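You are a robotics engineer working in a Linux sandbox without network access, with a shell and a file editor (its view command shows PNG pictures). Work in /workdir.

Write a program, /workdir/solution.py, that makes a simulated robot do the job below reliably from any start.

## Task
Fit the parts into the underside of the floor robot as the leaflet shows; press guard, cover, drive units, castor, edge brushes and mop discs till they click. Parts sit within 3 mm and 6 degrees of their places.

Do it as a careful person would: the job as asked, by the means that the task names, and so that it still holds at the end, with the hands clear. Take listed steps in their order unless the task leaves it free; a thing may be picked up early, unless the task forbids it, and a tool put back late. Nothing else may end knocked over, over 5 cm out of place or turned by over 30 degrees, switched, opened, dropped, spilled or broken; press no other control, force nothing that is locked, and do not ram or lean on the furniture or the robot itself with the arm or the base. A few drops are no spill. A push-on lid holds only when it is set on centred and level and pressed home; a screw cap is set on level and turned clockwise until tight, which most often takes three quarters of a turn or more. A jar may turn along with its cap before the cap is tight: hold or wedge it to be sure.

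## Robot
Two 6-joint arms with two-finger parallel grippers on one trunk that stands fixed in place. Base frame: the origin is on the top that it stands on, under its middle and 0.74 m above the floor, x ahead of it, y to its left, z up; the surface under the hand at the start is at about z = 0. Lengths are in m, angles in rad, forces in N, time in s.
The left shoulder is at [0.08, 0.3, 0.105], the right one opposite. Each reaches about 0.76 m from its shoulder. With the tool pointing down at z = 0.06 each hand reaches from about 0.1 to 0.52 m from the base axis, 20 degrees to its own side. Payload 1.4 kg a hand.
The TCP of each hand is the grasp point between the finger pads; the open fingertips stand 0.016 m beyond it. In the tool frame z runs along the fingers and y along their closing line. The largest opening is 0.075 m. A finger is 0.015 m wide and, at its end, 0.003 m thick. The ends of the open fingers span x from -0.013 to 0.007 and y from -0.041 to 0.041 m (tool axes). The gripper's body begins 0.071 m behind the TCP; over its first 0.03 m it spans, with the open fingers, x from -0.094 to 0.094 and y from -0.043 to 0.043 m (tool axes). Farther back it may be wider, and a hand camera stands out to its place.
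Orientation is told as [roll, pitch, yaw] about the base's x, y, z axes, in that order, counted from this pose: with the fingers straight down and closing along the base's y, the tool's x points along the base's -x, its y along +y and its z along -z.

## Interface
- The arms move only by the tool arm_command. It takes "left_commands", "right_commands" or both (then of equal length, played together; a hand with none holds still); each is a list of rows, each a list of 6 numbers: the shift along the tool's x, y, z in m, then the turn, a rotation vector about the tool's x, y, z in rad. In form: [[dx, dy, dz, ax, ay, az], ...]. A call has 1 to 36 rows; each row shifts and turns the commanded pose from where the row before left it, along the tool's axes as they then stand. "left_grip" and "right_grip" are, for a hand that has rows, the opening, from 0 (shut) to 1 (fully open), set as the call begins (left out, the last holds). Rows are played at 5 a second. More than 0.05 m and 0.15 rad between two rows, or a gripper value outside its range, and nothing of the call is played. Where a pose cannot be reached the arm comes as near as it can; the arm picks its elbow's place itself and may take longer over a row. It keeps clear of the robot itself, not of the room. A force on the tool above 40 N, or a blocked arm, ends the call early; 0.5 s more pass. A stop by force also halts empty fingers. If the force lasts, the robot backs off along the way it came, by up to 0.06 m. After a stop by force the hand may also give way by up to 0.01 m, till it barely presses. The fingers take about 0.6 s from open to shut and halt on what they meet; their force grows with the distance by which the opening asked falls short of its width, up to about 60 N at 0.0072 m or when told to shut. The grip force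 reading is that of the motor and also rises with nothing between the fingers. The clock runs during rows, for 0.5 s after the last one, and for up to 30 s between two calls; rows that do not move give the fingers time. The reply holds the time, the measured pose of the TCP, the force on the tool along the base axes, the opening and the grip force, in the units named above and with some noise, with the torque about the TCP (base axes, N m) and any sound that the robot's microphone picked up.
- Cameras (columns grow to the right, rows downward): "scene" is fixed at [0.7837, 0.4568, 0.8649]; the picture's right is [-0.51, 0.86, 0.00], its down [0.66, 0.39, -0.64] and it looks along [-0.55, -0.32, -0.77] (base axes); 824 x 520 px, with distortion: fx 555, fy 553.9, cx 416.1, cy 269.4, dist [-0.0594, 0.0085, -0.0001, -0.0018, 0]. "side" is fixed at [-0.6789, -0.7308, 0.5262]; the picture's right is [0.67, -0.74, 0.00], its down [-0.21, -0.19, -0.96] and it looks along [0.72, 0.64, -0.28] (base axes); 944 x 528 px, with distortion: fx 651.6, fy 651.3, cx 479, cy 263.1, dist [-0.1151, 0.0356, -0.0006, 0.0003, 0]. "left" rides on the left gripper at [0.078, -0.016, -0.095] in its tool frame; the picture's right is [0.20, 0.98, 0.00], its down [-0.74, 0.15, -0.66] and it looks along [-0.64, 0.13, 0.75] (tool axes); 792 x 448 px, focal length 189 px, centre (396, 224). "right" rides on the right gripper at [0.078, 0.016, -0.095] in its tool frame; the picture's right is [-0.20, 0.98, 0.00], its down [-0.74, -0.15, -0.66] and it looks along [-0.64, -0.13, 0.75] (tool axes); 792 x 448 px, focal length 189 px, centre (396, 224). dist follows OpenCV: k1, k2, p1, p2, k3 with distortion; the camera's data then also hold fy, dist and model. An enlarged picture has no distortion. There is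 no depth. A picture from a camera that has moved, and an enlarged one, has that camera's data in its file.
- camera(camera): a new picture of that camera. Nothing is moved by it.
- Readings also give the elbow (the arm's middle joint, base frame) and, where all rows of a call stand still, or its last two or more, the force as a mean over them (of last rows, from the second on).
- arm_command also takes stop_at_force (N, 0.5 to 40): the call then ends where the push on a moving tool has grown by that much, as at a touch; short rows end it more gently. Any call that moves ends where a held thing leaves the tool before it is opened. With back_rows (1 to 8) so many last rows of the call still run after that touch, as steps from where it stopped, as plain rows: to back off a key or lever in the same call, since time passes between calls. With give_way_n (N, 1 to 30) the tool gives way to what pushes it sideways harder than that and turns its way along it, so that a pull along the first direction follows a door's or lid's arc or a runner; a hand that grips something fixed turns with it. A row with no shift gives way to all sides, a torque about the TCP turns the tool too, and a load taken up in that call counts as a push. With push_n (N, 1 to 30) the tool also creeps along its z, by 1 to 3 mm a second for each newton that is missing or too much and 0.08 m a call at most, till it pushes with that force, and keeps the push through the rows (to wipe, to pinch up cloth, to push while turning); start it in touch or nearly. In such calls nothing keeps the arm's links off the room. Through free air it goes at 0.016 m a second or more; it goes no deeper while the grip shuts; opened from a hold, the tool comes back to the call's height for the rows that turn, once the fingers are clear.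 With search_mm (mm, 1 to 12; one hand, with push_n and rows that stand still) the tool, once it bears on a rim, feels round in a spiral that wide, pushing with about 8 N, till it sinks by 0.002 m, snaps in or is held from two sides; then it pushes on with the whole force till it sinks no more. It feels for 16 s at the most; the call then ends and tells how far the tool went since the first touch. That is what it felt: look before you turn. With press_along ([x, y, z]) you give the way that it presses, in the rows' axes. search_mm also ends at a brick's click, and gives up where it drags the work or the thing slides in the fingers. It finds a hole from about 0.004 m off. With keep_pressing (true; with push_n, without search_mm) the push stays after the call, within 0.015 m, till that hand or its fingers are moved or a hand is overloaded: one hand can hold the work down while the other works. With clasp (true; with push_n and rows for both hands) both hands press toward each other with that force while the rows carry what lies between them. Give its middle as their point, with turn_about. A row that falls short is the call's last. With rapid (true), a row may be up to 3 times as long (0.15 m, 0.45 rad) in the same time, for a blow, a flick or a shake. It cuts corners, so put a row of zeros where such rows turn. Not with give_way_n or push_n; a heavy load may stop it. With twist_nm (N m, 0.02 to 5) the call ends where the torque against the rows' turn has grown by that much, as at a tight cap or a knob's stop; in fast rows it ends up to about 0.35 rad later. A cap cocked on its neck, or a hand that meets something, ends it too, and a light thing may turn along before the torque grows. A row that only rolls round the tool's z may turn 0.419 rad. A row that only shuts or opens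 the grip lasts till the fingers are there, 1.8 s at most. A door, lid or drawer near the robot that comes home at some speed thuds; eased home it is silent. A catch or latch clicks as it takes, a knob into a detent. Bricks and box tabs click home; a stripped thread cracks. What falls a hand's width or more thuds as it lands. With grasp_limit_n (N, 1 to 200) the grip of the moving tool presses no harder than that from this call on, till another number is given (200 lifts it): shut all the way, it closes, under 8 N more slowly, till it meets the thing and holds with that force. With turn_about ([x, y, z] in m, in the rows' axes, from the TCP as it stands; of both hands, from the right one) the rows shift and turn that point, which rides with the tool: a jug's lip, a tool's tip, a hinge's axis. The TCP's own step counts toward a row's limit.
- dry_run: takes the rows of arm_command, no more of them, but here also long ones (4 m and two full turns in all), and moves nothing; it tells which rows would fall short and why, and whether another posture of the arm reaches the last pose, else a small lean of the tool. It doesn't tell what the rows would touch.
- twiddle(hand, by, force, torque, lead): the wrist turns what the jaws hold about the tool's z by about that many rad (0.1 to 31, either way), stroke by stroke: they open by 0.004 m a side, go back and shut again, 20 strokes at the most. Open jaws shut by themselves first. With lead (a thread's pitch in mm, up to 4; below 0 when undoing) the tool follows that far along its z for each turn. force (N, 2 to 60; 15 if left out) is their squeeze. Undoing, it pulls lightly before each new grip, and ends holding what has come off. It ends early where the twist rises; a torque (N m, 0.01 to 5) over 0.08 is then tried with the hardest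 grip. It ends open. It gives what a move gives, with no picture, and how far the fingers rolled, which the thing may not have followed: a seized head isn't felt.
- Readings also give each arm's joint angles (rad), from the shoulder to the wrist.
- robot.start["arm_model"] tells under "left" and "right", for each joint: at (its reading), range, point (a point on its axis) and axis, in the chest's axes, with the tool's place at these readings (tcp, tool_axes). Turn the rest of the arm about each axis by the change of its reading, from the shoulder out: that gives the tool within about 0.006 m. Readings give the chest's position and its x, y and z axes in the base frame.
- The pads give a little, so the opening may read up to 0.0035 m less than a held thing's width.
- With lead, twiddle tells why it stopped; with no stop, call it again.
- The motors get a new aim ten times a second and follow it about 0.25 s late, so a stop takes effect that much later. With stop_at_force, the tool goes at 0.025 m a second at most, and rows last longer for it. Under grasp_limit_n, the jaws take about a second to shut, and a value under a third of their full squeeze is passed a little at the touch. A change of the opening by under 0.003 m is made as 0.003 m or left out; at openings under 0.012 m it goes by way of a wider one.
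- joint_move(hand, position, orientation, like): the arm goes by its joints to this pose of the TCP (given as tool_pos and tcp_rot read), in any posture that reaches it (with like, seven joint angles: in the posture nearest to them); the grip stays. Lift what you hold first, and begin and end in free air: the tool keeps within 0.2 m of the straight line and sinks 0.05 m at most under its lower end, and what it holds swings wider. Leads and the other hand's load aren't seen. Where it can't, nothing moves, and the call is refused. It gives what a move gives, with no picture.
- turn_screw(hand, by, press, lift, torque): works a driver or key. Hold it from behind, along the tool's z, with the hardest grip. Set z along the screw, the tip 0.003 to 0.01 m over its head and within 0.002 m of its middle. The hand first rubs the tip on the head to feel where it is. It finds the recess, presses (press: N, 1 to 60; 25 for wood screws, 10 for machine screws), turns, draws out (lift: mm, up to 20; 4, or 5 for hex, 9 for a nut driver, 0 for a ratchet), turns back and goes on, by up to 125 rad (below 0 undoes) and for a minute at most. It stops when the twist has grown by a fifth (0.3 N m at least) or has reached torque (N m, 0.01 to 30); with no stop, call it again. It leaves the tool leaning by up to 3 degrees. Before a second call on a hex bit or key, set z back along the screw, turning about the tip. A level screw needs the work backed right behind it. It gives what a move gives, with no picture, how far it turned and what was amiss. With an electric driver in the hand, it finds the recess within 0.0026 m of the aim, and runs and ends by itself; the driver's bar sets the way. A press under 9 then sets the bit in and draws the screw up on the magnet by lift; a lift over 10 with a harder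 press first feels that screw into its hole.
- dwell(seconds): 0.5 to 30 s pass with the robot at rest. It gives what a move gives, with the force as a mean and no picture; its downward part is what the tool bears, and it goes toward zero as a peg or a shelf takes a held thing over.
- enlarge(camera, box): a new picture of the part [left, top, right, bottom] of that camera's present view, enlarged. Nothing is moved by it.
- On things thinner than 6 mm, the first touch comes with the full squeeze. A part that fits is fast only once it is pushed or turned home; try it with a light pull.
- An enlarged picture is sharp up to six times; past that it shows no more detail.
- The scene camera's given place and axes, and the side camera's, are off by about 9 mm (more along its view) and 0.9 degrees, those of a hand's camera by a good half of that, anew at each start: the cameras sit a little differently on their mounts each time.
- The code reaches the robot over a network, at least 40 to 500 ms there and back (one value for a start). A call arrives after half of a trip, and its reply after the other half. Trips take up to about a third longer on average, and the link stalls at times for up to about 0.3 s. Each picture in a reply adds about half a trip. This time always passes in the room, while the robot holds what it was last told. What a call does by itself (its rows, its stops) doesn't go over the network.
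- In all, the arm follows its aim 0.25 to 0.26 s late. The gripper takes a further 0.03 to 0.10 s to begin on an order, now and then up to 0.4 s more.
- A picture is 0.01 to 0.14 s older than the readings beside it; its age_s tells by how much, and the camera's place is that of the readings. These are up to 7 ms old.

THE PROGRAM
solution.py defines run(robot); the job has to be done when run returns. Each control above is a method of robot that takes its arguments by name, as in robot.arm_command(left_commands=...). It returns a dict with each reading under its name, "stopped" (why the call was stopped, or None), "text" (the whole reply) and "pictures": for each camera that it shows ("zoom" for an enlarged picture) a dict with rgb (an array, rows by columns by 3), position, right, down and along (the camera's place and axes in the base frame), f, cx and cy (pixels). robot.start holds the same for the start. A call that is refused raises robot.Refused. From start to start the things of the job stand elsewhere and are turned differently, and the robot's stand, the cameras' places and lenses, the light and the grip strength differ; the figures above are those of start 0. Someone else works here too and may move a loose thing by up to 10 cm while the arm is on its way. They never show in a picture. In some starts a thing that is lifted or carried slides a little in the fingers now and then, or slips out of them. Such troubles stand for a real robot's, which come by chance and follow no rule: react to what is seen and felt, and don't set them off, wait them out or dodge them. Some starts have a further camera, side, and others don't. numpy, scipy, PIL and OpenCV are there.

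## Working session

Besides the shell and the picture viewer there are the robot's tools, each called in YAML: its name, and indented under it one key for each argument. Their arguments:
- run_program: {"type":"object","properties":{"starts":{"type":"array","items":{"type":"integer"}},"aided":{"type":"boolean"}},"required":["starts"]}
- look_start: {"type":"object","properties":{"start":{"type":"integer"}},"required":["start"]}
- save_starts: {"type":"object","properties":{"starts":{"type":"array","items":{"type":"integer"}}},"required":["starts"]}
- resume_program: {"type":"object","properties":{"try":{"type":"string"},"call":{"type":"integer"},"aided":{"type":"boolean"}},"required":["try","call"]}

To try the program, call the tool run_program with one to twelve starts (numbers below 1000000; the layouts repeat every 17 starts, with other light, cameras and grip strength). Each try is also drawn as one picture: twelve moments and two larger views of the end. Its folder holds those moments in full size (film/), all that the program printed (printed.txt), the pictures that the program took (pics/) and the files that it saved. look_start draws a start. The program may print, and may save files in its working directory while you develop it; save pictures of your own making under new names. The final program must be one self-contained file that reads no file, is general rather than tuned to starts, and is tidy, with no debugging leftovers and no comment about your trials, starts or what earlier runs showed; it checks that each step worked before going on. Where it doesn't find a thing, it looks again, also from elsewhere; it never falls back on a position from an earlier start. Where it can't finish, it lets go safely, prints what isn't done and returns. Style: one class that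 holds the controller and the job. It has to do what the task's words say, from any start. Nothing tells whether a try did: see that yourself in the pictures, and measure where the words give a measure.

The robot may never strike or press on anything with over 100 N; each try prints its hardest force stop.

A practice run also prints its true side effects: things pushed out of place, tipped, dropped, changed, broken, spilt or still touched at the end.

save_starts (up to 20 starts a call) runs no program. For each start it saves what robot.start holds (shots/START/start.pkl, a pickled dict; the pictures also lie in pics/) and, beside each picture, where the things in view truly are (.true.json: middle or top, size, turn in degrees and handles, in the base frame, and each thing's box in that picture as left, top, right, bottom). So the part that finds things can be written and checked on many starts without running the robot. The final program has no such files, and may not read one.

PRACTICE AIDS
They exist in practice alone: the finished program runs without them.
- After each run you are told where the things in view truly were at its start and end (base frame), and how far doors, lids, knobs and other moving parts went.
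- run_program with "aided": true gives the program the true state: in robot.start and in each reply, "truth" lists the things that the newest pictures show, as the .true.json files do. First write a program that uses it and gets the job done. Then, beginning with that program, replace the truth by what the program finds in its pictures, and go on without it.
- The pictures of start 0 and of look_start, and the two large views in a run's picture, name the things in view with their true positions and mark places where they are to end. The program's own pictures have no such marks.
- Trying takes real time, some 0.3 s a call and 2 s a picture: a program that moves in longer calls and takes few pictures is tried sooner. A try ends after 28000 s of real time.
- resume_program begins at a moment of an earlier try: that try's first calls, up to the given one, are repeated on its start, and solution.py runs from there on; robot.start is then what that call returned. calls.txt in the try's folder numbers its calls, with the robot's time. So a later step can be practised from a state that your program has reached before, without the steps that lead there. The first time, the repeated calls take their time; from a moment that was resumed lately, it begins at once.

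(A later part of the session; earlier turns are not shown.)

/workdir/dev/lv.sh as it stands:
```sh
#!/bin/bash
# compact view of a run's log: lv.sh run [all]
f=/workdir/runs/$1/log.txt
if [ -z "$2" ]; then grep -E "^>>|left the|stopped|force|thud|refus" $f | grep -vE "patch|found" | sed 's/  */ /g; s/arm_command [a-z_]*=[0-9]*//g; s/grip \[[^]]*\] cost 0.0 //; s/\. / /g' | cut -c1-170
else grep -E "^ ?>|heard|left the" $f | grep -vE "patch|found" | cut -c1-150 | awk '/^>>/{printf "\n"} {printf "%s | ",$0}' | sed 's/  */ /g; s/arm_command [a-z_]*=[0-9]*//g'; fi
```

```bash
cd /workdir; cat runs/042_start310/printed.txt; dev/lv.sh 042_start310 | head -90
```

```text
Trying again: the brush roller is not held as it should be.
Trying again: the drive unit is not held as it should be.
Trying again: the right arm does not get where it should.
Trying again: the right arm does not get where it should.
Trying again: the right arm does not get where it should.
Trying again: the drive unit is not held as it should be.
Trying again: the left arm was stopped on its way.
Trying again: the left arm was stopped on its way.
Trying again: the right arm was stopped on its way.
Stopping: harness: too long.
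Not fitted: filter, edge brush, edge brush, mop disc, mop disc.
real 2712 drops 7
>> 142 brush roller left total 1.2 from [443 378 12.] tilt 0 to seat
>> 160 INJECTED DROP brush roller [0.45 0.36 0.08]
>> 160 TROUBLE the brush roller is not held as it should be
>> 191 brush roller left total 1.9 from [444 376 12.] tilt 0 to seat
>> 228 roller guard left grip [50 0 4 0 0 0.] cost 9.7 total 27.3 from [369 420 3.] tilt 5 to [390 360 12.] tilt 0
>> 247 set down at -0.5
>> 249 roller guard left total 1.2 from [390 360 12.] tilt 0 to seat
>> 285 battery left total 1.3 from [292 326 12.] tilt 0 to seat
>> 306 INJECTED DROP battery [0.4 0.1 0.12]
>> 353 battery cover left grip [ -22 2 1 -16 -11 -154.] cost 7.1 total 19.0 from [ 15 185 0.] tilt 0 to [300 360 12.] tilt 0
>> 366 battery cover left total 2.3 from [ 9 182 52.] tilt 2 to [300 360 12.] tilt 0
>> 372 set down at -0.7
>> 374 battery cover left total 1.3 from [300 360 12.] tilt 0 to seat
>> 410 drive unit right total 1.2 from [421 -80 12.] tilt 0 to seat
>> 433 INJECTED DROP drive unit [ 0.34 -0.01 0.12]
>> 435 TROUBLE the drive unit is not held as it should be
437  z 114.8 F [-1.0, -0.2, -0.4] op 0.0176 39.9 stopped in row 3 (right hand): the held thing left the tool; the commanded pose is now the measured one 
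>> 445 TROUBLE the right arm does not get where it should
>> 452 TROUBLE the right arm does not get where it should
>> 459 TROUBLE the right arm does not get where it should
>> 471 set down at 2.5
>> 492 drive unit right grip [ -6 0 -3 -31 -31 86.] cost 0.4 total 4.2 from [422 -83 12.] tilt 0 to [240 240 12.] tilt 0
>> 510 INJECTED DROP drive unit [ 0.43 -0.11 0.08]
>> 510 TROUBLE the drive unit is not held as it should be
>> 523 drive unit right grip [ -6 0 -3 -31 -31 86.] cost 0.4 total 6.2 from [417 -84 12.] tilt 0 to [240 240 12.] tilt 0
>> 544 set down at 1.7
>> 546 drive unit left total 1.1 from [240 240 12.] tilt 0 to seat
>> 600 drive unit right total 6.0 from [ 449 -164 27.] tilt 87 to [ 293 -213 26.] tilt 90
>> 621 set down at -1.7
>> 623 drive unit right grip [ 7 0 -4 35 35 85.] cost 0.4 total 4.6 from [ 293 -213 26.] tilt 90 to [ 270 -200 12.] tilt 0
>> 646 set down at -3.5
>> 648 drive unit right total 1.3 from [ 270 -200 12.] tilt 0 to seat
>> 699 castor right total 4.5 from [ 512 -324 14.] tilt 90 to [210 -40 12.] tilt 0
>> 718 set down at 0.8
>> 720 castor left total 1.6 from [210 -40 12.] tilt 0 to seat
>> 740 INJECTED DROP castor [ 0.23 -0.05 0.09]
>> 740 TROUBLE the left arm was stopped on its way
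>> 756 castor left total 1.6 from [212 -36 12.] tilt 0 to seat
>> 776 INJECTED DROP castor [ 0.21 -0.04 0.12]
>> 776 TROUBLE the left arm was stopped on its way
>> 794 castor left total 1.9 from [198 -23 12.] tilt 0 to seat
>> 846 dust box right total 1.4 from [ 316 -100 12.] tilt 0 to seat
>> 875 filter right total 2.2 from [ 369 -193 12.] tilt 0 to seat
>> 888 INJECTED DROP filter [ 0.28 -0.09 0.15]
>> 888 TROUBLE the right arm was stopped on its way
```

```bash
cd /workdir; cat dev/src/g_control.py dev/src/j_plan.py
```

```text
# ---------------------------------------------------------------- the controller and the job

FRICTION = np.array([5.0, 13.0, 17.0, 11.0, 13.0, 12.0]) * 1e-3
STIFFNESS = np.array([80.0, 80.0, 80.0, 10.0, 10.0, 10.0])
SQUEEZE, TOUCH = 45.0, 8.0
HOVER = 45 * MM
FINGERTIPS = np.array([(-6, 0, 16), (6, 0, 16)]) * MM
PRESSES = (8, 12, 16, 20, 24, 28, 32, 36)
SEEN, SURE, TRUSTED = 0.3, 0.56, 0.66


class Assembler:
    """Drives both arms and fits the parts. A step that fails raises RuntimeError."""

    def __init__(self, robot):
        self.robot = robot
        self.kinds = part_kinds()
        self.deck_model = deck_shape()
        self.deck = self.board = self.leaflet = None
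        self.stand = np.eye(4)
        self.parts = [Record(kind=kind, pose=None, last=None, seat=None, clicked=False, presses=0)
                      for kind in self.kinds for _ in kind.seats]
        self.clicked = False
        self.venture, self.mishaps = None, []
        self.random = np.random.default_rng(1)
        self.arms = [self.make_arm(name, side) for name, side in (("left", 1.0), ("right", -1.0))]

    # -------------------------------------------------------- moving

    def make_arm(self, name, side):
        start = self.robot.start
        arm = Record(name=name, side=side, errors=np.zeros(len(ERROR_SIGMAS)), covariance=np.diag(ERROR_SIGMAS ** 2),
                     sightings=[], balance=None, part=None, held=None, width=0.0, origin=None,
                     adrift=True, stopped=None, balks=0)
        self.read(arm, start)
        arm.aim = arm.q
        arm.given_mount = inverse(links(side, arm.q)[-1]) @ camera_pose(start["pictures"][name])
        arm.rest = np.array([-0.85, -0.35, 1.6, 1.25, np.pi / 2, 0.0])
        q = self.random.uniform([-1.7, -0.9, 0.6, -0.2, 0.7, -1.9], [1.7, 1.2, 2.5, 1.45, 2.45, 1.9], (12000, 6))
        tools = links(side, q)[-1]
        q = q[(tools[:, 2, 2] < -0.55) & (tools[:, 2, 3] > 0.1) & (tools[:, 2, 3] < 0.3)]
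        arm.postures = q[body_gap(arm, q) > 15 * MM]
        return arm

    def read(self, arm, reply):
        turn = Rotation.from_euler("xyz", reply[arm.name + "_tcp_rot"]).as_matrix()
        arm.q = joint_angles(arm.side, pose(turn @ TOOL_DOWN, reply[arm.name + "_tool_pos"]))[0]
        arm.opening = reply[arm.name + "_opening"]
        arm.push = reply[arm.name + "_wrist_force"][2]
        self.listen(reply)

    def listen(self, reply):
        heard = reply["text"].lower().partition("heard:")[2]
        self.clicked |= "snap" in heard or "click" in heard

    def play(self, arm, aims, opening=None, **options):
        """Commands the joints through the aims, one a row. False if the arm was stopped or fell short."""
        aims = np.clip(np.atleast_2d(aims), *within_limits(0.035 * (arm.balks % 4)))
        if opening is not None:
            options[arm.name + "_grip"] = float(np.clip(opening / FULL_OPENING, 0, 1))
        while True:
            steps = np.diff(np.vstack([arm.aim, aims]), axis=0)
            rows = rows_through(links(arm.side, arm.aim)[-1], links(arm.side, aims)[-1])
            long = np.flatnonzero((norm(rows[:, :3]) > 0.048) | (norm(rows[:, 3:]) > 0.145))
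            if not len(long):
                break
            aims = np.insert(aims, long, aims[long] - steps[long] / 2, axis=0)
        for first in range(0, len(rows), 36):
            reply = self.robot.arm_command(**{arm.name + "_commands": rows[first:first + 36].tolist()}, **options)
            self.read(arm, reply)
            arm.aim, arm.stopped = aims[:first + 36][-1], reply["stopped"]
            if arm.stopped or "out of reach" in reply["text"]:
                arm.aim, arm.adrift = arm.q, True
                arm.balks += "at its end" in reply["text"]
                return False
        arm.balks = 0
        return True

    def anchor(self, arm):
        """Makes the commanded pose known again after a call that changed it by itself."""
        tool = links(arm.side, arm.q)[-1]
        angles = Rotation.from_matrix(tool[:3, :3] @ TOOL_DOWN).as_euler("xyz")
        try:
            reply = self.robot.joint_move(hand=arm.name, position=tool[:3, 3].tolist(), orientation=angles.tolist(),
                                          like=np.insert(arm.q, 2, 0.0).tolist())
        except self.robot.Refused:
            return
        arm.aim, arm.adrift = arm.q, bool(reply["stopped"])
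        self.read(arm, reply)

    def set_grip(self, arm, opening, **options):
        self.play(arm, np.tile(arm.aim, (4, 1)), opening, **options)

    def glide(self, arm, tool, step=6 * MM, lead=1.0):
        """Moves in a straight line, each joint's aim leading it by its friction."""
        start = true_tool(arm, arm.q)
        way = gap(start, tool)
        count = int(max(norm(way[:3]) / step, norm(way[3:]) / (8 * step))) + 2
        shares = np.sin(np.arange(count + 1) / count * np.pi / 2) ** 2
        path = solve(arm, nudge(start, np.outer(shares, way)))[0]
        rates = np.diff(path, axis=0) / np.diff(shares)[:, None]
        aims = path[1:] + lead * FRICTION * np.sign(rates) * (np.abs(rates) > 0.002)
        return self.play(arm, np.vstack([aims, aims[-1]]))

    def settle(self, arm, tool, tolerance=0.9 * MM, tries=5, pivot=np.zeros(3)):
        """Works off what is left of a move with those joints that are worth breaking loose."""
        subsets = np.array(list(product((0.0, 1.0), repeat=6)))
        weights = np.r_[1, 1, 0.7, 0.08, 0.08, 0.08]
        for attempt in range(tries + 1):
            now = true_tool(arm, arm.q)
            miss = gap(now, tool, pivot) * weights
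            if norm(miss) < tolerance or attempt == tries or arm.push > TOUCH:
                break
            effect = gap(now, true_tool(arm, arm.q + 1e-6 * np.eye(6)), pivot).T * weights[:, None] / 1e-6
            usable = effect.T * subsets[..., None]
            moves = (np.linalg.inv(usable @ np.swapaxes(usable, 1, 2) + 0.015 ** 2 * np.eye(6)) @ usable) @ miss
            scatter = np.maximum(0.0015 + 0.02 * np.abs(moves), 0.005 - np.abs(moves)) * subsets * norm(effect.T)
            move = moves[np.argmin(norm(miss - moves @ effect.T) ** 2 + norm(scatter) ** 2)]
            if not move.any():
                break
            way, lead = np.sign(move), arm.aim - arm.q
            loose = way * np.clip(lead * way, FRICTION, 2 * FRICTION + 0.01)
            aim = arm.q + np.where(way != 0, move + loose, 0.6 * lead)
            self.play(arm, [(arm.aim + aim) / 2, aim, aim])
        return norm(miss)

    def reach(self, arm, tool, **options):
        self.glide(arm, tool)
        return self.settle(arm, tool, **options)

    def lift(self, arm, height=HOVER):
        tool = true_tool(arm, arm.q)
        self.glide(arm, shift(*height * upward(tool)) @ tool, lead=1.4)

    def levers(self, arm, point):
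        """How a point of the tool rises with each joint."""
        return gap(true_tool(arm, arm.q), true_tool(arm, arm.q + 1e-6 * np.eye(6)), point)[:, 2] / 1e-6

    def dip(self, arm, depth, point):
        """Sinks a little by the shoulder alone, which hardly moves the tool sideways."""
        turns = np.linspace(0, -depth / self.levers(arm, point)[1], 5) + FRICTION[1]
        self.play(arm, (arm.q + arm.aim) / 2 * (np.arange(6) != 1) + np.outer(arm.q[1] + turns, np.arange(6) == 1))

    def bear_down(self, arm, point, forces, until):
        """Presses straight down with a point of the tool, by growing forces, until a condition holds."""
        base, levers = arm.q, self.levers(arm, point)
        for force in forces:
            aim = base - levers * force / STIFFNESS - FRICTION * np.tanh(levers / 0.03)
            if until() or not self.play(arm, [(arm.aim + aim) / 2, aim, aim]) or arm.push > 36:
                break
        done = until()
        self.relax(arm)
        return done

    def relax(self, arm):
        self.play(arm, np.linspace(arm.aim, arm.q, 4)[1:])

    # -------------------------------------------------------- keeping clear

    def obstacles(self, arm=None, without=None):
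        bulks = placed(STAND_BULKS, self.stand)
        if self.deck is not None:
            bulks += placed(DECK_BULKS, self.deck)
        if self.board is None:
            bulks.append(bulk(1000, 3000, 0, 400, x=1020))
        else:
            bulks += placed([bulk(780, 320, 0, 12)], self.board)
            bulks += placed([bulk(424, 292, -130, 0, y=145)], self.leaflet @ LEANING)
        for part in self.parts:
            if part is not without and part.pose is not None:
                bulks += placed(part.kind.bulks, part.pose)
        if arm and any(part.pose is None for part in self.parts):
            bulks.append(bulk(3000, 3000, 0, 90 if self.deck is None else 65))
        if arm:
            bulks += arm_bulks(self.other(arm), self.other(arm).q)
        return bulks

    def parked(self, arm):
        return norm(arm.q - arm.rest) < 0.15

    def other(self, arm):
        return self.arms[arm is self.arms[0]]

    def room(self, arm, q, bulks):
        """The least gap between the arm, with what it holds, and anything else."""
        load = () if arm.part is None else np.pad(carry(arm.held, arm.part.kind.corners), ((0, 0), (0, 1)))
        return clearances(*arm_balls(arm, q, arm.opening, load), bulks).min(-1)

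    def waypoints(self, arm, ends):
        """Postures above and around both ends of a way, and some low and some high ones between them."""
        steps = self.random.normal(np.r_[0.07 * Z_AXIS, 0, 0, 0], [0.035] * 3 + [0.2] * 3, (24, 6))
        steps[:3] = np.outer((0.03, 0.07, 0.12), np.r_[Z_AXIS, 0, 0, 0])
        tools, shares = true_tool(arm, ends), self.random.dirichlet((3, 3), 16)
        low = true_tool(arm, shares @ ends)
        low[:, :2, 3] = self.random.normal(shares @ tools[:, :2, 3], 0.04)
        low[:, 2, 3] = self.random.uniform(0.11, 0.17, len(low))
        near = solve(arm, np.vstack([*nudge(tools[:, None], steps), low]))[0]
        high = arm.postures[links(arm.side, arm.postures)[-1][:, 2, 3] > 0.2]
        detours = high[np.argsort(norm(high - ends[0]) + norm(high - ends[1]))[:60:5]]
        return np.vstack([np.clip(near, *within_limits(0.05)), detours])

    def peril(self, arm, tools):
        """What counts against holding a part high up, or over the gap between the floor robot and the leaflet."""
        if arm.part is None:
            return 0.0
        spots = carry(inverse(self.leaflet) @ tools @ arm.held, arm.part.kind.model.centre)
        near = 0.11 - np.hypot(np.maximum(np.abs(spots[:, 0]) - 0.1, 0), np.minimum(spots[:, 1], 0))
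        return 14 * np.maximum(spots[:, 2] - 0.135, 0) + 14 * np.maximum(near, 0)

    def route(self, arm, goal):
        """Joint angles to pass through on a short way to goal that keeps well clear of everything."""
        bulks, ends = self.obstacles(arm, arm.part), np.array([arm.q, goal])
        spots, allowed = true_tool(arm, ends)[:, :3, 3], self.room(arm, ends, bulks) - 3 * MM

        def tolls(q):
            tools, room = true_tool(arm, q), self.room(arm, q, bulks)
            away = norm(tools[:, None, :3, 3] - spots)
            wanted = np.minimum((allowed + 0.25 * away).min(1), 24 * MM)
            least = np.minimum((allowed + 0.02 * away).min(1), 6 * MM)
            crowding = np.maximum(wanted - room, 0) + np.maximum(wanted - 8 * MM - body_gap(arm, q), 0)
            return np.where(room < least, np.inf, 0.2 * crowding / MM + self.peril(arm, tools))

        nodes = np.vstack([ends, self.waypoints(arm, ends)])
        lengths = norm((nodes[:, None] - nodes) * [2, 2, 2, 1, 1, 0.5]) + 0.15
        costs, checked = lengths + np.maximum.outer(*[tolls(nodes)] * 2), np.eye(len(nodes), dtype=bool)
        for left in range(250, -1, -1):
            following = dijkstra(np.where(checked | bool(left), costs, np.inf), indices=1, return_predecessors=True)[1]
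            if following[0] < 0:
                break
            path = [0]
            while path[-1] != 1:
                path.append(following[path[-1]])
            legs = [(a, b) for a, b in zip(path, path[1:]) if not checked[a, b]]
            if not legs:
                return nodes[path[1:]]
            for a, b in legs:
                q = np.linspace(nodes[a], nodes[b], 4 + int(norm(nodes[b] - nodes[a]) / 0.05))
                costs[a, b] = costs[b, a] = lengths[a, b] + tolls(q).max()
                checked[a, b] = checked[b, a] = True
        raise RuntimeError(f"the {arm.name} arm has no free way")

    def sweep(self, arm, goal):
        """Turns the joints smoothly to these angles. False if the arm fell short of them."""
        if arm.adrift and self.room(arm, arm.q, self.obstacles(arm, arm.part)) > 8 * MM:
            self.anchor(arm)
        tools = links(arm.side, np.linspace(arm.q, goal, 9))[-1]
        steps = gap(tools[:-1], tools[1:])
        count = int(8 * max(norm(steps[:, :3]).max() / 0.028, norm(steps[:, 3:]).max() / 0.085)) + 2
        shares = np.sin(np.r_[1:count + 1, count] / count * np.pi / 2) ** 2
        lead = 0.8 * FRICTION * np.tanh((goal - arm.q) / 0.01)
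        self.play(arm, arm.q + np.outer(shares, goal - arm.q) + lead)
        if arm.stopped:
            raise RuntimeError(f"the {arm.name} arm was stopped on its way")
        lag = np.abs(arm.q - goal).max()
        arm.adrift |= lag > 0.035
        return lag < 0.08

    def travel(self, arm, goal, opening=None):
        """Goes by a free way to these joint angles."""
        goal = np.clip(goal, *JOINT_LIMITS)
        if not any(all(self.sweep(arm, node) for node in self.route(arm, goal)) for _ in range(3)):
            raise RuntimeError(f"the {arm.name} arm does not get where it should")
        if opening is not None and abs(opening - arm.opening) > 2 * MM:
            self.set_grip(arm, opening)

    def take_over(self, arm):
        """Sends the other arm out of the way."""
        other = self.other(arm)
        if not self.parked(other):
            self.travel(other, other.rest)
        other.adrift = True

    # -------------------------------------------------------- planning

    def rested(self, part, slant=0.14):
        """The pose of a loose part, put right by what it lies on unless it slants more than that."""
        model, place = part.kind.model, part.pose
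        levels = self.ground(carry(place, part.kind.corners))
        if np.ptp(levels) == 0:
            up = place[:3, :3] @ unit(place[2, :3] * (np.abs(place[2, :3]) > slant))
            place = nudge(place, np.r_[0, 0, 0, cross(up, Z_AXIS)], model.centre)
        sinks = carry(place, model.corners)[:, 2].min() - levels
        sink = sinks[np.abs(sinks).argmin()]
        return raised(place, -sink) if abs(sink) < 7 * MM else part.pose

    def stands(self, part):
        """Free level places where the part can be set down to be taken anew."""
        kind = part.kind
        stances = resting(kind, np.eye(4), np.arange(0, 2 * np.pi / kind.turns - 0.01, np.pi / 9))
        for side in kind.tipped if tilt_of(part.pose) > 0.8 else ():
            as_it_lies = ((side @ spins(kind))[:, 2, :3] @ part.pose[2, :3]).max() > 0.72
            if as_it_lies or tilt_of(side) < tilt_of(part.pose) - 0.6:
                stances = np.vstack([stances, resting(kind, side, np.arange(12) * np.pi / 6)])
        spots = np.array(list(product(np.arange(0.12, 0.49, 0.03), np.arange(-0.48, 0.49, 0.04), [0])))
        places = (pose(position=spots)[:, None] @ stances).reshape(-1, 4, 4)
        beyond = (np.abs(carry(inverse(self.board), carry(places, kind.corners))[..., :2]) - BOARD_HALF).max(-1)
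        on_board = beyond.max(1) < -8 * MM
        places[on_board, 2, 3] += BOARD_HEIGHT
        places = places[on_board | (beyond.min(1) > 15 * MM) & (np.abs(places[:, 1, 3]) < 0.38)]
        things = [body for body in self.obstacles(without=part) if body.half[0] < 0.3]
        corners = carry(places, np.vstack([kind.corners, (kind.corners + kind.model.centre) / 2]))
        corners[..., 2] = 20 * MM
        return places[clearances(corners, 0.0, things).min(1) >= 20 * MM]

    def hold_costs(self, arm, tools, spare):
        """How awkward these tool poses are; infinite where they leave the joints less than spare."""
        costs = np.full(tools.shape[:-2], np.inf)
        likely = (tools[..., 2, 2] < -0.5) & (norm(carry(tools, WRIST) - [0.06, 0.3 * arm.side, 0.105]) < 0.61)
        if likely.any():
            tools = tools[likely]
            slack = np.minimum(*(solve(arm, raised(tools, height))[1] for height in (0, HOVER)))
            slack -= np.broadcast_to(spare, costs.shape)[likely]
            lean = np.arccos(-np.clip(tools[:, 2, 2], -1, 1))
            strain = 0.4 * np.exp(-np.abs(slack) / 0.06) + 0.6 * np.exp(-np.abs(slack) / 0.025)
            costs[likely] = np.where(slack > 0, 1.2 * lean ** 2 + strain, np.inf)
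            for tool in (tool for hand, tool in self.mishaps if hand is arm):
                costs[likely] += 0.7 * np.exp(-np.sum(((tools - tool) * [2.5, 2.5, 2.5, 30]) ** 2, (1, 2)))
        return costs

    def cramp(self, arm, tools, openings, bulks, wanted=2.0):
        """What the lack of room costs at tool poses and on the way up; infinite where the hand does not fit.

        openings: the least and the widest for each pose. wanted: the room (mm) that the fingers should have.
        """
        q = solve(arm, pose(position=np.multiply.outer([0, 0, 0.4, 1], HOVER * upward(tools))) @ tools)[0]
        bulks = bulks + arm_bulks(self.other(arm), self.other(arm).rest)
        balls = arm_balls(arm, q, np.reshape(openings, (2, -1))[[0, 1, 1, 0]])
        gaps = clearances(*balls, bulks, 16 * MM).min(0) / MM
        fingers, body = (part.min(-1) for part in np.split(gaps, [2 * len(FINGER_BALLS)], -1))
        crowding = np.maximum(0.0, 16 - body_gap(arm, q[[0, -1]]).min(0) / MM)
        costs = 0.3 * np.maximum(0.0, wanted - fingers) + 0.05 * (16 - body)
        costs += 0.012 * crowding ** 2 + np.maximum(0.0, crowding - 15)
        lack = np.maximum(0.0, -np.minimum(fingers + 1, body - 4))
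        return np.where(lack < 4, costs + lack + np.minimum(lack, 1.0), np.inf)

    def last_resorts(self, part):
        """The best few rough grips that an arm can take on the part as it lies."""
        rough, out = rough_grips(part.kind, part.pose[2, :3]), []
        tools = part.pose @ rough.poses
        for arm in self.arms:
            costs = self.hold_costs(arm, tools, 0.04) + rough.costs
            for width in np.unique(rough.widths[np.isfinite(costs)]):
                best = np.flatnonzero(np.isfinite(costs) & (rough.widths == width))
                best = best[np.argsort(costs[best])[:2500]]
                wide = min(width + 24 * MM, FULL_OPENING)
                extra = np.maximum(self.cramp(arm, tools[best], (width, width), self.obstacles(without=part), 5.0),
                                   self.cramp(arm, tools[best], (wide, wide), self.obstacles(), 5.0))
                for k in np.argsort(costs[best] + extra)[:min(3, np.isfinite(extra).sum())]:
                    cost = rough.costs[best[k]] + extra[k]
                    out.append(grip_of(rough.poses[best[k]], width, 12 * MM, cost, snug=rough.snug[best[k]]))
        return out

    def first_carry(self, part, seats, stands, grips, holder):
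        """The first of the fewest, easiest carries that bring the part to one of the seats, if any."""
        kind, bulks = part.kind, self.obstacles(without=part)
        places = np.array([part.pose, *(raised(self.deck @ seat, kind.release) for seat in seats), *stands])
        seat_rows = np.arange(1, 1 + len(seats))
        holds = spins(kind)[:, None] @ np.array([grip.pose for grip in grips])
        spare = np.where(np.arange(len(places)) > len(seats), 0.08, 0.03)
        costs = np.concatenate([[self.hold_costs(arm, places[some, None, None] @ holds, spare[some, None, None])
                                 for arm in self.arms]
                                for some in np.array_split(np.arange(len(places)), len(places) // 200 + 1)], 1)
        costs += [grip.cost for grip in grips]
        costs[:, seat_rows] = np.where([grip.seats for grip in grips], 1.5 * costs[:, seat_rows], np.inf)
        openings = np.tile([(grip.width, grip.opening - 4 * MM) for grip in grips], (len(places), 1, 1))
        openings[seat_rows, :, 1] = np.minimum(openings[seat_rows, :, 0] + 6 * MM, FULL_OPENING)
        checked, batch = np.zeros(costs.shape, bool), 40
        if holder is not None:
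            costs[:, 0], checked[:, 0] = np.inf, True
            costs[int(holder is self.arms[1]), 0, 0, -1] = 0.0
        while True:
            (lain, held), (to_lie, to_hold) = carrying(costs, [0]), carrying(costs, seat_rows)
            totals = costs + 0.5 + np.minimum(lain + to_hold, held + to_lie)
            if np.isinf(totals.min()):
                return None
            if checked[totals < totals.min() + 1e-6].all():
                break
            for number, arm in enumerate(self.arms):
                fresh = np.flatnonzero(~checked[number] & (totals[number] < totals.min() + batch / 400))
                fresh = fresh[np.argsort(totals[number].flat[fresh])[:batch]]
                place, way, grip = np.unravel_index(fresh, costs.shape[1:])
                if len(fresh):
                    checked[number, place, way, grip] = True
                    costs[number, place, way, grip] += self.cramp(
                        arm, places[place] @ holds[way, grip], openings[place, grip].T, bulks)
            batch = min(2 * batch, 2000)
        number, taken, grip = np.unravel_index((costs + to_hold)[:, 0].argmin(), costs[:, 0].shape)
        place, way = np.unravel_index((costs + to_lie)[number, :, :, grip].argmin(), costs.shape[1:3])
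        return Record(part=part, arm=self.arms[number], grip=grips[grip], total=totals.min(),
                      start=part.pose @ spins(kind)[taken], way=spins(kind)[way], stand=places[place],
                      seat=seats[place - 1] if place in seat_rows else None)

    def plan(self, part, seats, holder, held):
        """The next carry of a part, if any: straight to a seat, else by way of a stand, else in a rough grip."""
        grips = part.kind.grips + list(held)
        move = self.first_carry(part, seats, (), grips, holder)
        if move is None or move.total > 2.3:
            stands = self.stands(part)
            move = self.first_carry(part, seats, stands, grips, holder)
            if holder is None and (move is None or move.total > 4.5):
                move = self.first_carry(part, seats, stands, grips + self.last_resorts(part), holder)
        return move

    def best_move(self, parts, seats, holder=None, held=()):
        """The easiest next carry of any of the parts."""
        moves = [self.plan(part, seats, holder, held) for part in parts]
        return min(filter(None, moves), key=lambda move: move.total, default=None)

    def plan_press(self, part, seat):
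        """The arm, its tool pose on the deck and the point of the tool that press on a part's top."""
        kind, options = part.kind, []
        turns = (seat @ spins(kind)[:, None] @ np.array([g.pose for g in kind.grips if g.seats])).reshape(-1, 4, 4)
        tips = np.outer(np.tanh(-turns[:, 2, 0] / 0.1), [5 * MM, 0, 0]) + [0, 0, 16 * MM]
        tools = pose(turns[:, :3, :3], carry(seat, [0, 0, kind.height])) @ pose(position=-tips)
        for arm in self.arms:
            slack = np.minimum(*(solve(arm, raised(self.deck @ tools, height))[1] for height in (0, HOVER)))
            costs = np.arccos(np.clip(-tools[:, 2, 2], -1, 1)) + np.exp(-slack / 0.08) + 0.2 * self.parked(arm)
            options += [(costs[k], arm, tools[k], tips[k]) for k in np.flatnonzero(slack > 0.02)]
        bulks = self.obstacles(without=part)
        for _, arm, tool, tip in sorted(options, key=lambda option: option[0]):
            if self.cramp(arm, self.deck @ tool[None], (kind.span, kind.span), bulks)[0] < 2:
                return arm, tool, tip
        raise RuntimeError(f"no arm can press on the {kind.name}")
```

```bash
cd /workdir; cat dev/src/k_job.py
```

```text
    # -------------------------------------------------------- parts in view

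    def sight_part(self, arm, part, guesses, axes=np.eye(3), any_way=False):
        """Looks at a part and fits its model, from one guess (a pose and its sigmas) after another."""
        kind, best = part.kind, Record(pose=None, merit=0.0, edge=0.0)
        for start, sigmas in guesses:
            margin = 2.5 * max(sigmas[:3]) + 6 * MM
            corners = kind.corners + margin * np.sign(kind.corners - kind.model.centre)
            view = self.covered(self.look(arm, carry(start, corners)), part)
            view.blockers.append((self.deck_model.hulls, self.deck))
            keep = np.eye(6)
            keep[3:, 3:] -= 0.99 * kind.round * np.outer(start[:3, 2], start[:3, 2])
            covariance = keep @ np.linalg.inv(framed(axes, sigmas)) @ keep.T
            fits = [locate(kind.model, start, covariance, [view], coarse=False, blur=2),
                    locate(kind.model, start, covariance, [view])]
            likeliest = max(fits, key=lambda found: found.merit).pose
            fits += [verify(kind.model, other, view) for other in look_alikes(kind, likeliest) if any_way]
            for found in fits:
                if found.edge > (0.56 if found.quality > SEEN else 0.88) and found.merit > 1.04 * best.merit:
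                    best = found
            self.trace("part", view, kind.model, best if any(best is f for f in fits) else fits[1], start, [round(float(f.merit), 2) for f in fits])
            if best.edge > 0.85:
                break
        return best.pose

    def sight_loose(self, arm, part, doubt):
        tilt = 0.07 if self.uneven(part.kind, part.pose) else 0.025
        sigmas = doubt * np.array([4 * MM, 4 * MM, 2.5 * MM, tilt, tilt, 0.08])
        guesses = [(part.pose, sigmas), (self.rested(part, 0.35), sigmas * [3, 3, 1, 1, 1, 3]),
                   (part.pose, 2.5 * sigmas)]
        place = self.sight_part(arm, part, guesses, any_way=doubt >= 1)
        if place is None:
            self.lose(part, "is not where it was")
        part.pose = place

    def sight_held(self, arm, or_else=()):
        """Measures how the held part sits in the fingers."""
        part, tool = arm.part, true_tool(arm, arm.q)
        part.pose = tool @ arm.held
        guesses = [(part.pose, [2 * MM, 0.6 * MM, 2.5 * MM, 0.02, 0.06, 0.02]),
                   *((tool @ held, [3 * MM, 1.5 * MM, 3 * MM, 0.12, 0.1, 0.12]) for held in or_else),
                   (part.pose, [6 * MM, MM, 6 * MM, 0.06, 0.25, 0.06])]
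        place = self.sight_part(arm, part, guesses, tool[:3, :3]) if self.holds(arm) else None
        if place is None:
            raise RuntimeError(f"the {part.kind.name} is not held as it should be")
        part.pose, arm.held = place, inverse(tool) @ place

    def deck_here(self, arm):
        """The floor robot's pose as this arm's camera sees it from where it is."""
        view = self.covered(self.look(arm, carry(self.deck, circle(0.14))))
        found = locate(self.deck_model, self.deck, np.diag([3 * MM] * 3 + [0.015] * 3) ** 2, [view])
        self.trace("deck", view, self.deck_model, found, self.deck)
        if found.edge < 0.6:
            raise RuntimeError("the floor robot is not where it was")
        return found.pose

    def lose(self, part, why):
        part.last, part.pose = part.pose, None
        raise RuntimeError(f"the {part.kind.name} {why}")

    # -------------------------------------------------------- carrying

    def way_down(self, arm, part, grip):
        """The opening that best passes between a part and its neighbours, and the height from which they are near."""
        tool, heights = part.pose @ grip.pose, np.linspace(6 * MM, HOVER, 9)
        q = solve(arm, pose(position=np.outer(heights, upward(tool))) @ tool)[0]
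        centres = arm_balls(arm, q, grip.opening)[0][:, :2 * len(FINGER_BALLS)]
        gaps = np.min([distance(centres.reshape(-1, 3), body) for body in self.obstacles(without=part)], 0)
        gaps = (gaps.reshape(len(q), -1) - np.tile(FINGER_BALLS[:, 3], 2)).min(1)
        leeway = (grip.opening - grip.width) / 2
        leeway = min(leeway, max(4 * MM, (leeway + gaps.min()) / 2))
        return grip.width + 2 * leeway, heights[gaps < 9 * MM].max(initial=0.0) + 5 * MM

    def pick(self, move):
        """Takes the part up, unless a close look shows that it lies otherwise than was planned for."""
        part, arm, grip = move.part, move.arm, move.grip
        part.pose = move.start
        rise = upward(part.pose @ grip.pose)
        tips = carry(part.pose @ grip.pose, FINGERTIPS)
        above = (carry(part.pose, part.kind.corners) @ rise).max() - (tips @ rise).min()
        opening, clear = self.way_down(arm, part, grip)
        close, leeway = min(above, 22 * MM) + 4 * MM, (opening - grip.width) / 2

        def poised(height):
            return shift(*height * rise) @ part.pose @ grip.pose

        self.take_over(arm)
        self.venture = arm, poised(0)
        self.travel(arm, solve(arm, poised(max(HOVER, above + 15 * MM, clear)))[0], opening)
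        self.sight_loose(arm, part, 1.0)
        if norm(gap(move.start, part.pose, part.kind.model.centre) * [1, 1, 1, 0.05, 0.05, 0.05]) > 12 * MM:
            return False
        if clear > close:
            self.reach(arm, poised(clear), tolerance=1.5 * MM, tries=3)
        for _ in range(4):
            self.reach(arm, poised(close), tolerance=min(1.5 * MM, leeway / 3))
            if arm.push > TOUCH:
                self.lift(arm, 15 * MM)
            self.sight_loose(arm, part, 0.4)
            if abs((inverse(true_tool(arm, arm.q)) @ poised(close))[1, 3]) < leeway / 3:
                break
        self.glide(arm, part.pose @ grip.pose)
        self.settle(arm, part.pose @ grip.pose, tolerance=1.5 * MM, tries=1)
        if gap(part.pose @ grip.pose, true_tool(arm, arm.q))[:3] @ rise > 6 * MM:
            self.lift(arm, 25 * MM)
            raise RuntimeError(f"the fingers do not get around the {part.kind.name}")
        self.settle(arm, part.pose @ grip.pose, tolerance=1.5 * MM, tries=2)
        self.set_grip(arm, 0.0, grasp_limit_n=SQUEEZE)
        off = inverse(part.pose @ grip.pose) @ true_tool(arm, arm.q)
        off = pose(rot(rotvec(off[:3, :3]) * Y_AXIS), off[:3, 3] * [1, 0, 1])
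        arm.part, arm.width, arm.held = part, grip.width, inverse(grip.snug @ off)
        arm.origin, part.clicked, part.presses = part.pose, False, 0
        if self.holds(arm):
            self.glide(arm, raised(true_tool(arm, arm.q), HOVER), lead=1.4)
        self.sight_held(arm, [inverse(grip.pose @ off)])
        return True

    def let_go(self, arm):
        if arm.push > TOUCH:
            self.relax(arm)
        arm.part.pose = true_tool(arm, arm.q) @ arm.held
        self.set_grip(arm, arm.opening + 9 * MM)
        arm.part = None
        self.lift(arm)

    def holds(self, arm):
        return arm.opening > arm.width - 5 * MM

    def set_down(self, arm, place):
        part = arm.part

        def height():
            feet = (carry(at, part.kind.corners)[:, 2].min() for at in (true_tool(arm, arm.q) @ arm.held, place))
            return np.subtract(*feet)

        self.venture = arm, place @ inverse(arm.held)
        self.travel(arm, solve(arm, raised(place, 25 * MM) @ inverse(arm.held))[0])
        with suppress(RuntimeError):
            self.sight_held(arm)
        if not self.holds(arm):
            raise RuntimeError(f"the {part.kind.name} has slipped out of the fingers")
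        self.reach(arm, raised(place, 3 * MM) @ inverse(arm.held), tolerance=2 * MM, tries=3)
        if arm.push < TOUCH:
            self.dip(arm, height() + 3 * MM, carry(arm.held, part.kind.model.centre))
        self.trace("set down at", round(height() / MM, 1))
        if height() > 8 * MM and place is not arm.origin:
            self.lift(arm)
            for other in self.parts:
                if other is not part and other.seat is None and norm((other.pose - place)[:2, 3]) < 0.18:
                    other.last, other.pose = other.pose, None
            raise RuntimeError(f"something lies where the {part.kind.name} was to be set down")
        self.let_go(arm)
        part.pose = place
        part.pose = self.rested(part, 0.6)

    # -------------------------------------------------------- fitting

    def align(self, arm, seat, height, tolerance=0.9 * MM):
        """Brings the held part to a height over its seat and returns the seat as seen from there."""
        kind = arm.part.kind
        weights = [1, 1, 0.4, 0.02, 0.02, 0 if kind.round else kind.model.radius]
        for attempt in range(4):
            self.sight_held(arm)
            seen = self.deck_here(arm) @ seat
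            miss = gap(arm.part.pose, raised(seen, height))
            self.trace("miss", miss)
            if attempt == 3 or self.clicked or norm(miss * weights) < tolerance * (1 + 0.4 * attempt):
                return seen
            self.reach(arm, raised(seen, height) @ inverse(arm.held),
                       tolerance=tolerance, pivot=arm.held[:3, 3], tries=4)

    def insert(self, arm, seat):
        """Lowers the held part into its seat as far as the fingers allow, and lets go."""
        part, kind = arm.part, arm.part.kind
        self.venture = arm, self.deck @ seat @ inverse(arm.held)
        self.travel(arm, solve(arm, raised(self.deck @ seat, kind.mouth + 22 * MM) @ inverse(arm.held))[0])
        self.clicked = False
        for aside in np.vstack([np.zeros((2, 3)), circle(1.3 * MM, sides=3)]):
            seen = self.align(arm, shift(*aside) @ seat, kind.mouth + 3 * MM)
            release = max(0.0, 2.5 * MM - carry(seat @ inverse(arm.held), FINGERTIPS)[:, 2].min())
            foot = arm.held[:3, 3]

            def height():
                return carry(true_tool(arm, arm.q), foot)[2] - seen[2, 3]

            def entered():
                return self.clicked or height() < max(kind.mouth - 4.5 * MM, release + 4.5 * MM)

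            if not entered():
                self.dip(arm, height() - kind.mouth + 5.5 * MM, foot)
            self.trace("dipped", gap(raised(seen, kind.mouth), true_tool(arm, arm.q) @ arm.held))
            if entered() or self.bear_down(arm, foot, (3, 6, 9), entered):
                self.glide(arm, raised(seen, release - MM) @ inverse(arm.held), 3 * MM)
                self.trace("down", gap(raised(seen, release), true_tool(arm, arm.q) @ arm.held))
                if self.clicked or height() < release + 7.5 * MM:
                    if kind.clicks and release < 2 * MM:
                        self.bear_down(arm, foot, PRESSES[:-2], lambda: self.clicked)
                    part.clicked = self.clicked
                    return self.let_go(arm)
            self.glide(arm, raised(seen, kind.mouth + 8 * MM) @ inverse(arm.held))
        raise RuntimeError(f"the {kind.name} does not go in")

    def press_home(self, part, seat):
        """Presses on the top of a part that lies in its seat with the fingertips."""
        kind = part.kind
        part.presses += 1
        arm, tool, tip = self.plan_press(part, seat)
        self.take_over(arm)
        self.travel(arm, solve(arm, raised(self.deck @ tool, 30 * MM))[0], kind.span)
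        top = self.deck_here(arm) @ tool
        proud = max(0.0, carry(inverse(self.deck @ seat) @ part.pose, kind.model.corners)[:, 2].max() - kind.height)
        self.reach(arm, raised(top, proud + 4 * MM), tolerance=1.2 * MM, pivot=tip)
        self.clicked = False
        self.dip(arm, proud + 6 * MM, tip)
        self.bear_down(arm, tip, PRESSES if kind.clicks else PRESSES[:2], lambda: self.clicked)
        part.clicked |= self.clicked
        self.lift(arm, 35 * MM)
        self.set_grip(arm, FULL_OPENING)
        return arm

    def check_seat(self, arm, part, seat):
        """Measures how a part lies in its seat and marks it as fitted if it is home."""
        kind = part.kind
        deck = self.deck_here(arm)
        place = self.sight_part(arm, part, [
            (raised(deck @ seat, height), [1.5 * MM, 1.5 * MM, 2 * MM + height / 3] + [0.02 + 4 * height] * 2 + [0.02])
            for height in (0.0, kind.mouth)])
        if place is None and not part.clicked:
            self.lose(part, "is not in its place")
        part.pose = self.deck @ (seat if place is None else inverse(deck) @ place)
        miss = gap(self.deck @ seat, part.pose, kind.model.centre)
        self.trace("seated", miss)
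        if part.clicked or (not kind.clicks and norm(miss[:3]) < 2.3 * MM and norm(miss[3:5]) < 0.07):
            part.seat, part.pose = seat, self.deck @ seat

    def deliver(self, move, seats):
        """Brings the held part to a seat or a stand, planning anew if it is not held as was meant."""
        part, arm = move.part, move.arm
        grip = grip_of(inverse(arm.held), move.grip.width)
        slid = norm(gap(move.grip.pose, grip.pose, PINCH * Z_AXIS) * [1, 1, 1, 0.05, 0.05, 0.05])
        target = move.stand @ move.way
        if slid > 6 * MM or np.isinf(self.hold_costs(arm, target @ grip.pose[None], 0.01)[0]):
            grip.seats = move.grip.seats and slid < 15 * MM
            anew = self.best_move([part], seats, arm, [grip])
            if anew is None and move.seat is not None:
                raise RuntimeError(f"the {part.kind.name} is held askew")
            if anew is None:
                askew = target @ move.grip.snug @ arm.held
                feet = [carry(place, part.kind.corners)[:, 2].min() for place in (target, askew)]
                self.set_down(arm, raised(askew, feet[0] - feet[1]))
                part.last, part.pose = part.pose, None
                return
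            move = anew
            self.trace("move", move)
        if move.seat is None:
            self.set_down(arm, move.stand @ move.way)
        else:
            self.insert(arm, move.seat @ move.way)
            self.check_seat(arm, part, move.seat @ move.way)

    def advance(self, kind):
        """Takes the next step toward fitting a part of this kind."""
        loose = [part for part in self.parts if part.kind is kind and part.seat is None]
        taken = [part.seat[:3, 3] for part in self.parts if part.kind is kind and part.seat is not None]
        seats = [seat for seat in kind.seats if all(norm(seat[:3, 3] - spot) > MM for spot in taken)]
        for part, seat in product(loose, seats):
            relative = inverse(self.deck @ seat) @ part.pose
            way = spins(kind)[np.argmin(norm(gap(spins(kind), relative)[:, 3:]))]
            miss = gap(way, relative, kind.model.centre)
            sunk = miss[2] < kind.mouth - 2 * MM and norm(miss[:2]) < 3 * MM + 0.15 * (kind.mouth - miss[2])
            if sunk and norm(miss[3:]) < (0.25 if kind.clicks else 0.09) and part.presses < 2:
                return self.check_seat(self.press_home(part, seat @ way), part, seat @ way)
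        for part in loose:
            part.pose = self.rested(part)
        move = self.best_move(loose, seats)
        if move is None:
            self.lose(loose[0], "cannot be brought to its place as it lies")
        self.trace("move", move)
        if self.pick(move):
            self.deliver(move, seats)

    # -------------------------------------------------------- the job

    def free_hand(self, arm):
        """Puts back what the hand still holds and lifts the hand clear."""
        part = arm.part
        if part is not None:
            self.set_grip(arm, 0.0)
            part.pose = true_tool(arm, arm.q) @ arm.held
            if arm.opening > 8 * MM and norm(gap(part.pose, arm.origin)[:3]) > 8 * MM:
                arm.width = arm.opening
                if self.room(arm, arm.q, self.obstacles(arm, part)) < 8 * MM:
                    self.lift(arm, 30 * MM)
                self.set_down(arm, arm.origin)
            else:
                self.let_go(arm)
            part.last, part.pose = part.pose, None
        elif self.room(arm, arm.q, self.obstacles(arm)) < 10 * MM:
            self.lift(arm)

    def recover(self):
        """Frees the hands and makes sure of where the floor robot is."""
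        for arm in self.arms:
            self.free_hand(arm)
        arm = min(self.arms, key=lambda arm: abs(self.deck[1, 3] - 0.3 * arm.side) + 0.2 * self.parked(arm))
        try:
            self.view_from_elsewhere(arm, carry(self.deck, circle(0.11, sides=12)), 0.25, [])
            self.deck_here(arm)
        except RuntimeError:
            self.find_floor_robot()

    def fit_all(self, kind):
        troubled, self.mishaps = False, []
        for _ in range(10 + 20 * len(kind.seats)):
            if all(part.seat is not None for part in self.parts if part.kind is kind):
                return
            self.venture = None
            try:
                if troubled:
                    self.recover()
                troubled = False
                if any(part.pose is None for part in self.parts):
                    self.trace("checkpoint")
                    self.search()
                    self.trace("checkpoint")
                self.advance(kind)
            except RuntimeError as trouble:
                print(f"Trying again: {trouble}.")
                self.trace("TROUBLE", trouble)
                troubled = True
                if self.venture:
                    self.mishaps += [self.venture] * (1 + 2 * self.venture[0].adrift)
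            self.trace("checkpoint")
        raise RuntimeError(f"the {kind.name} could not be fitted")

    def withdraw(self):
        for arm in sorted(self.arms, key=lambda arm: -norm(arm.q - arm.rest)):
            for _ in range(2):
                with suppress(RuntimeError, self.robot.Refused):
                    self.free_hand(arm)
                    self.travel(arm, arm.rest)
                    break

    def run(self):
        try:
            self.prepare()
            for kind in self.kinds:
                self.fit_all(kind)
        except (RuntimeError, LookupError, self.robot.Refused) as trouble:
            print(f"Stopping: {trouble}.")
        self.withdraw()
        undone = [part.kind.name for part in self.parts if part.seat is None]
        print("Not fitted: " + ", ".join(undone) + "." if undone else "All parts are fitted.")

    def trace(self, *args):
        pass
```

```bash
cd /workdir; grep -nE "^ ?>? ?4[2-7][0-9]|^>> 4[2-7]" runs/042_start310/log.txt | cut -c1-260 | head -90
```

```text
585:420 arm_command right_commands=7 z 50.7 F [0.2, 0.1, 0.9] op 0.0448 0.1  
586:421 arm_command right_commands=3 z 50.5 F [0.3, -0.4, 0.9] op 0.0448 0.0  
587:422 arm_command right_commands=3 z 49.4 F [0.3, 0.1, 0.7] op 0.0448 0.1  
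588:423 arm_command right_commands=3 z 46.2 F [0.3, 0.3, 0.7] op 0.0448 0.0  
589:424 arm_command right_commands=4 grasp_limit_n=45.0 right_grip=0.0 z 46.0 F [1.3, 0.3, 3.5] op 0.0284 41.8  
590:425 arm_command right_commands=10 z 84.9 F [-3.0, -0.8, -1.4] op 0.0284 42.5  
591:426 enlarge camera=right box=[219 112 544 296]  
593:427 arm_command right_commands=6 z 143.1 F [2.2, 2.7, 0.7] op 0.0284 41.6  
594:428 arm_command right_commands=5 z 132.0 F [-2.2, -2.4, -2.7] op 0.0284 41.9  
595:429 enlarge camera=right box=[221 112 544 294]  
597:430 enlarge camera=right box=[351   0 792 250]  
599: > 430 miss [  1.9   2.7 -19.8   0.1   0.1   0.4]
600:431 arm_command right_commands=6 z 111.9 F [0.1, -0.2, 0.3] op 0.0284 41.2  
601:432 arm_command right_commands=3 right_grip=1.0 z 111.4 F [0.0, -0.4, 1.3] op 0.0752 0.1  
602:433 arm_command right_commands=4 right_grip=0.0 z 121.4 F [1.0, 1.1, 10.1] op 0.0288 39.3  
603:>> 433 INJECTED DROP drive unit [ 0.34 -0.01  0.12]
604:434 enlarge camera=right box=[220 111 545 295]  
606:435 enlarge camera=right box=[178  86 579 313]  
608:>> 435 TROUBLE the drive unit is not held as it should be
610:436 arm_command right_commands=4 right_grip=0.0 z 121.6 F [1.0, 0.3, 10.8] op 0.0288 38.4  
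611:437 arm_command right_commands=7 z 114.8 F [-1.0, -0.2, -0.4] op 0.0176 39.9 stopped in row 3 (right hand): the held thing left the tool; the commanded pose is now the measured one 
612:438 arm_command right_commands=3 z 120.7 F [-4.0, 0.1, -4.0] op 0.0176 40.2  
613:439 joint_move hand=right z 120.6 F [-0.8, 0.7, -0.7] op 0.0176 39.9  
614:440 arm_command right_commands=6 z 128.0 F [-7.0, 4.1, -4.6] op 0.0176 39.4  
615:441 joint_move hand=right z 128.1 F [-0.1, 0.4, -1.1] op 0.0172 39.7  
616:442 arm_command right_commands=4 z 146.1 F [0.0, -0.3, -1.3] op 0.0172 39.7  
617:443 arm_command right_commands=6 z 126.6 F [-4.3, -3.8, 21.8] op 0.0176 41.5  
618:444 joint_move hand=right z 129.5 F [-0.7, 0.7, 4.0] op 0.0176 41.1  
619:445 arm_command right_commands=5 z 126.2 F [-3.8, -3.9, 22.7] op 0.0176 40.9  
620:>> 445 TROUBLE the right arm does not get where it should
622:446 arm_command right_commands=4 right_grip=0.0 z 126.2 F [-3.6, -3.5, 22.6] op 0.0176 41.4  
623:447 joint_move hand=right z 129.3 F [-0.8, -0.3, 5.1] op 0.0176 41.4  
624:448 arm_command right_commands=5 z 126.2 F [-4.9, -3.6, 21.8] op 0.0176 41.7  
625:449 joint_move hand=right z 129.2 F [0.1, -0.3, 3.7] op 0.0176 41.3  
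626:450 arm_command right_commands=5 z 125.8 F [-5.2, -4.1, 21.6] op 0.0176 41.3  
627:451 joint_move hand=right z 129.2 F [0.7, 0.0, 4.7] op 0.0176 41.4  
628:452 arm_command right_commands=5 z 126.3 F [-3.3, -3.4, 21.6] op 0.0176 41.6  
629:>> 452 TROUBLE the right arm does not get where it should
631:453 arm_command right_commands=4 right_grip=0.0 z 126.2 F [-4.3, -2.4, 21.3] op 0.0176 41.3  
632:454 joint_move hand=right z 129.3 F [0.0, -0.8, 4.5] op 0.0176 41.6  
633:455 arm_command right_commands=5 z 126.3 F [-2.6, -2.2, 21.9] op 0.0176 41.4  
634:456 joint_move hand=right z 129.0 F [0.3, 0.6, 4.7] op 0.0176 41.8  
635:457 arm_command right_commands=5 z 126.2 F [-6.3, -4.0, 20.9] op 0.0176 41.0  
636:458 joint_move hand=right z 129.1 F [0.1, -0.4, 3.8] op 0.0176 41.5  
637:459 arm_command right_commands=5 z 125.9 F [-5.1, -3.2, 21.4] op 0.0176 41.2  
638:>> 459 TROUBLE the right arm does not get where it should
640:460 arm_command right_commands=4 right_grip=0.0 z 125.9 F [-4.4, -2.5, 22.3] op 0.0176 41.1  
641:461 joint_move hand=right z 128.9 F [0.3, 0.2, 4.3] op 0.0176 41.6  
642:462 arm_command right_commands=5 z 126.2 F [-3.3, -3.7, 20.9] op 0.0176 41.1  
643:463 joint_move hand=right z 129.1 F [0.8, -1.0, 4.7] op 0.0176 41.1  
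644:464 arm_command right_commands=5 z 125.6 F [-3.3, -3.2, 21.0] op 0.0176 41.6  
645:465 joint_move hand=right z 103.5 F [0.0, -0.2, -1.7] op 0.0176 39.6  
646:466 arm_command right_commands=4 z 75.3 F [-1.7, -0.6, 6.2] op 0.0176 39.2  
647:467 enlarge camera=right box=[220 111 545 295]  
649:468 enlarge camera=right box=[178  86 579 313]  
651:469 arm_command right_commands=8 z 70.7 F [0.6, 0.2, -0.1] op 0.0176 40.1  
652:470 arm_command right_commands=3 z 68.7 F [-2.9, 0.6, 3.7] op 0.0176 39.6  
653:471 arm_command right_commands=5 z 68.5 F [-1.7, -1.6, 1.6] op 0.0176 40.1  
654:>> 471 set down at 2.5
655:472 arm_command right_commands=4 right_grip=0.355 z 64.1 F [-0.6, 0.0, 0.3] op 0.0264 0.1  
656:473 arm_command right_commands=10 z 105.1 F [0.6, 0.3, -1.1] op 0.0264 0.2  
657:474 arm_command right_commands=24 z 269.2 F [0.9, -0.6, 1.0] op 0.0264 0.2  
658:475 joint_move hand=left z 267.0 F [-1.1, -0.4, -0.6] op 0.0544 0.0  
659:476 arm_command left_commands=23 z 179.9 F [1.4, 0.2, 1.2] op 0.0544 0.0  
660:477 arm_command left_commands=4 left_grip=1.0 z 180.5 F [1.4, -0.1, 0.6] op 0.0752 0.1  
661:478 enlarge camera=left box=[187   0 635 253]  
662:479 enlarge camera=left box=[194   1 623 244]  
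```

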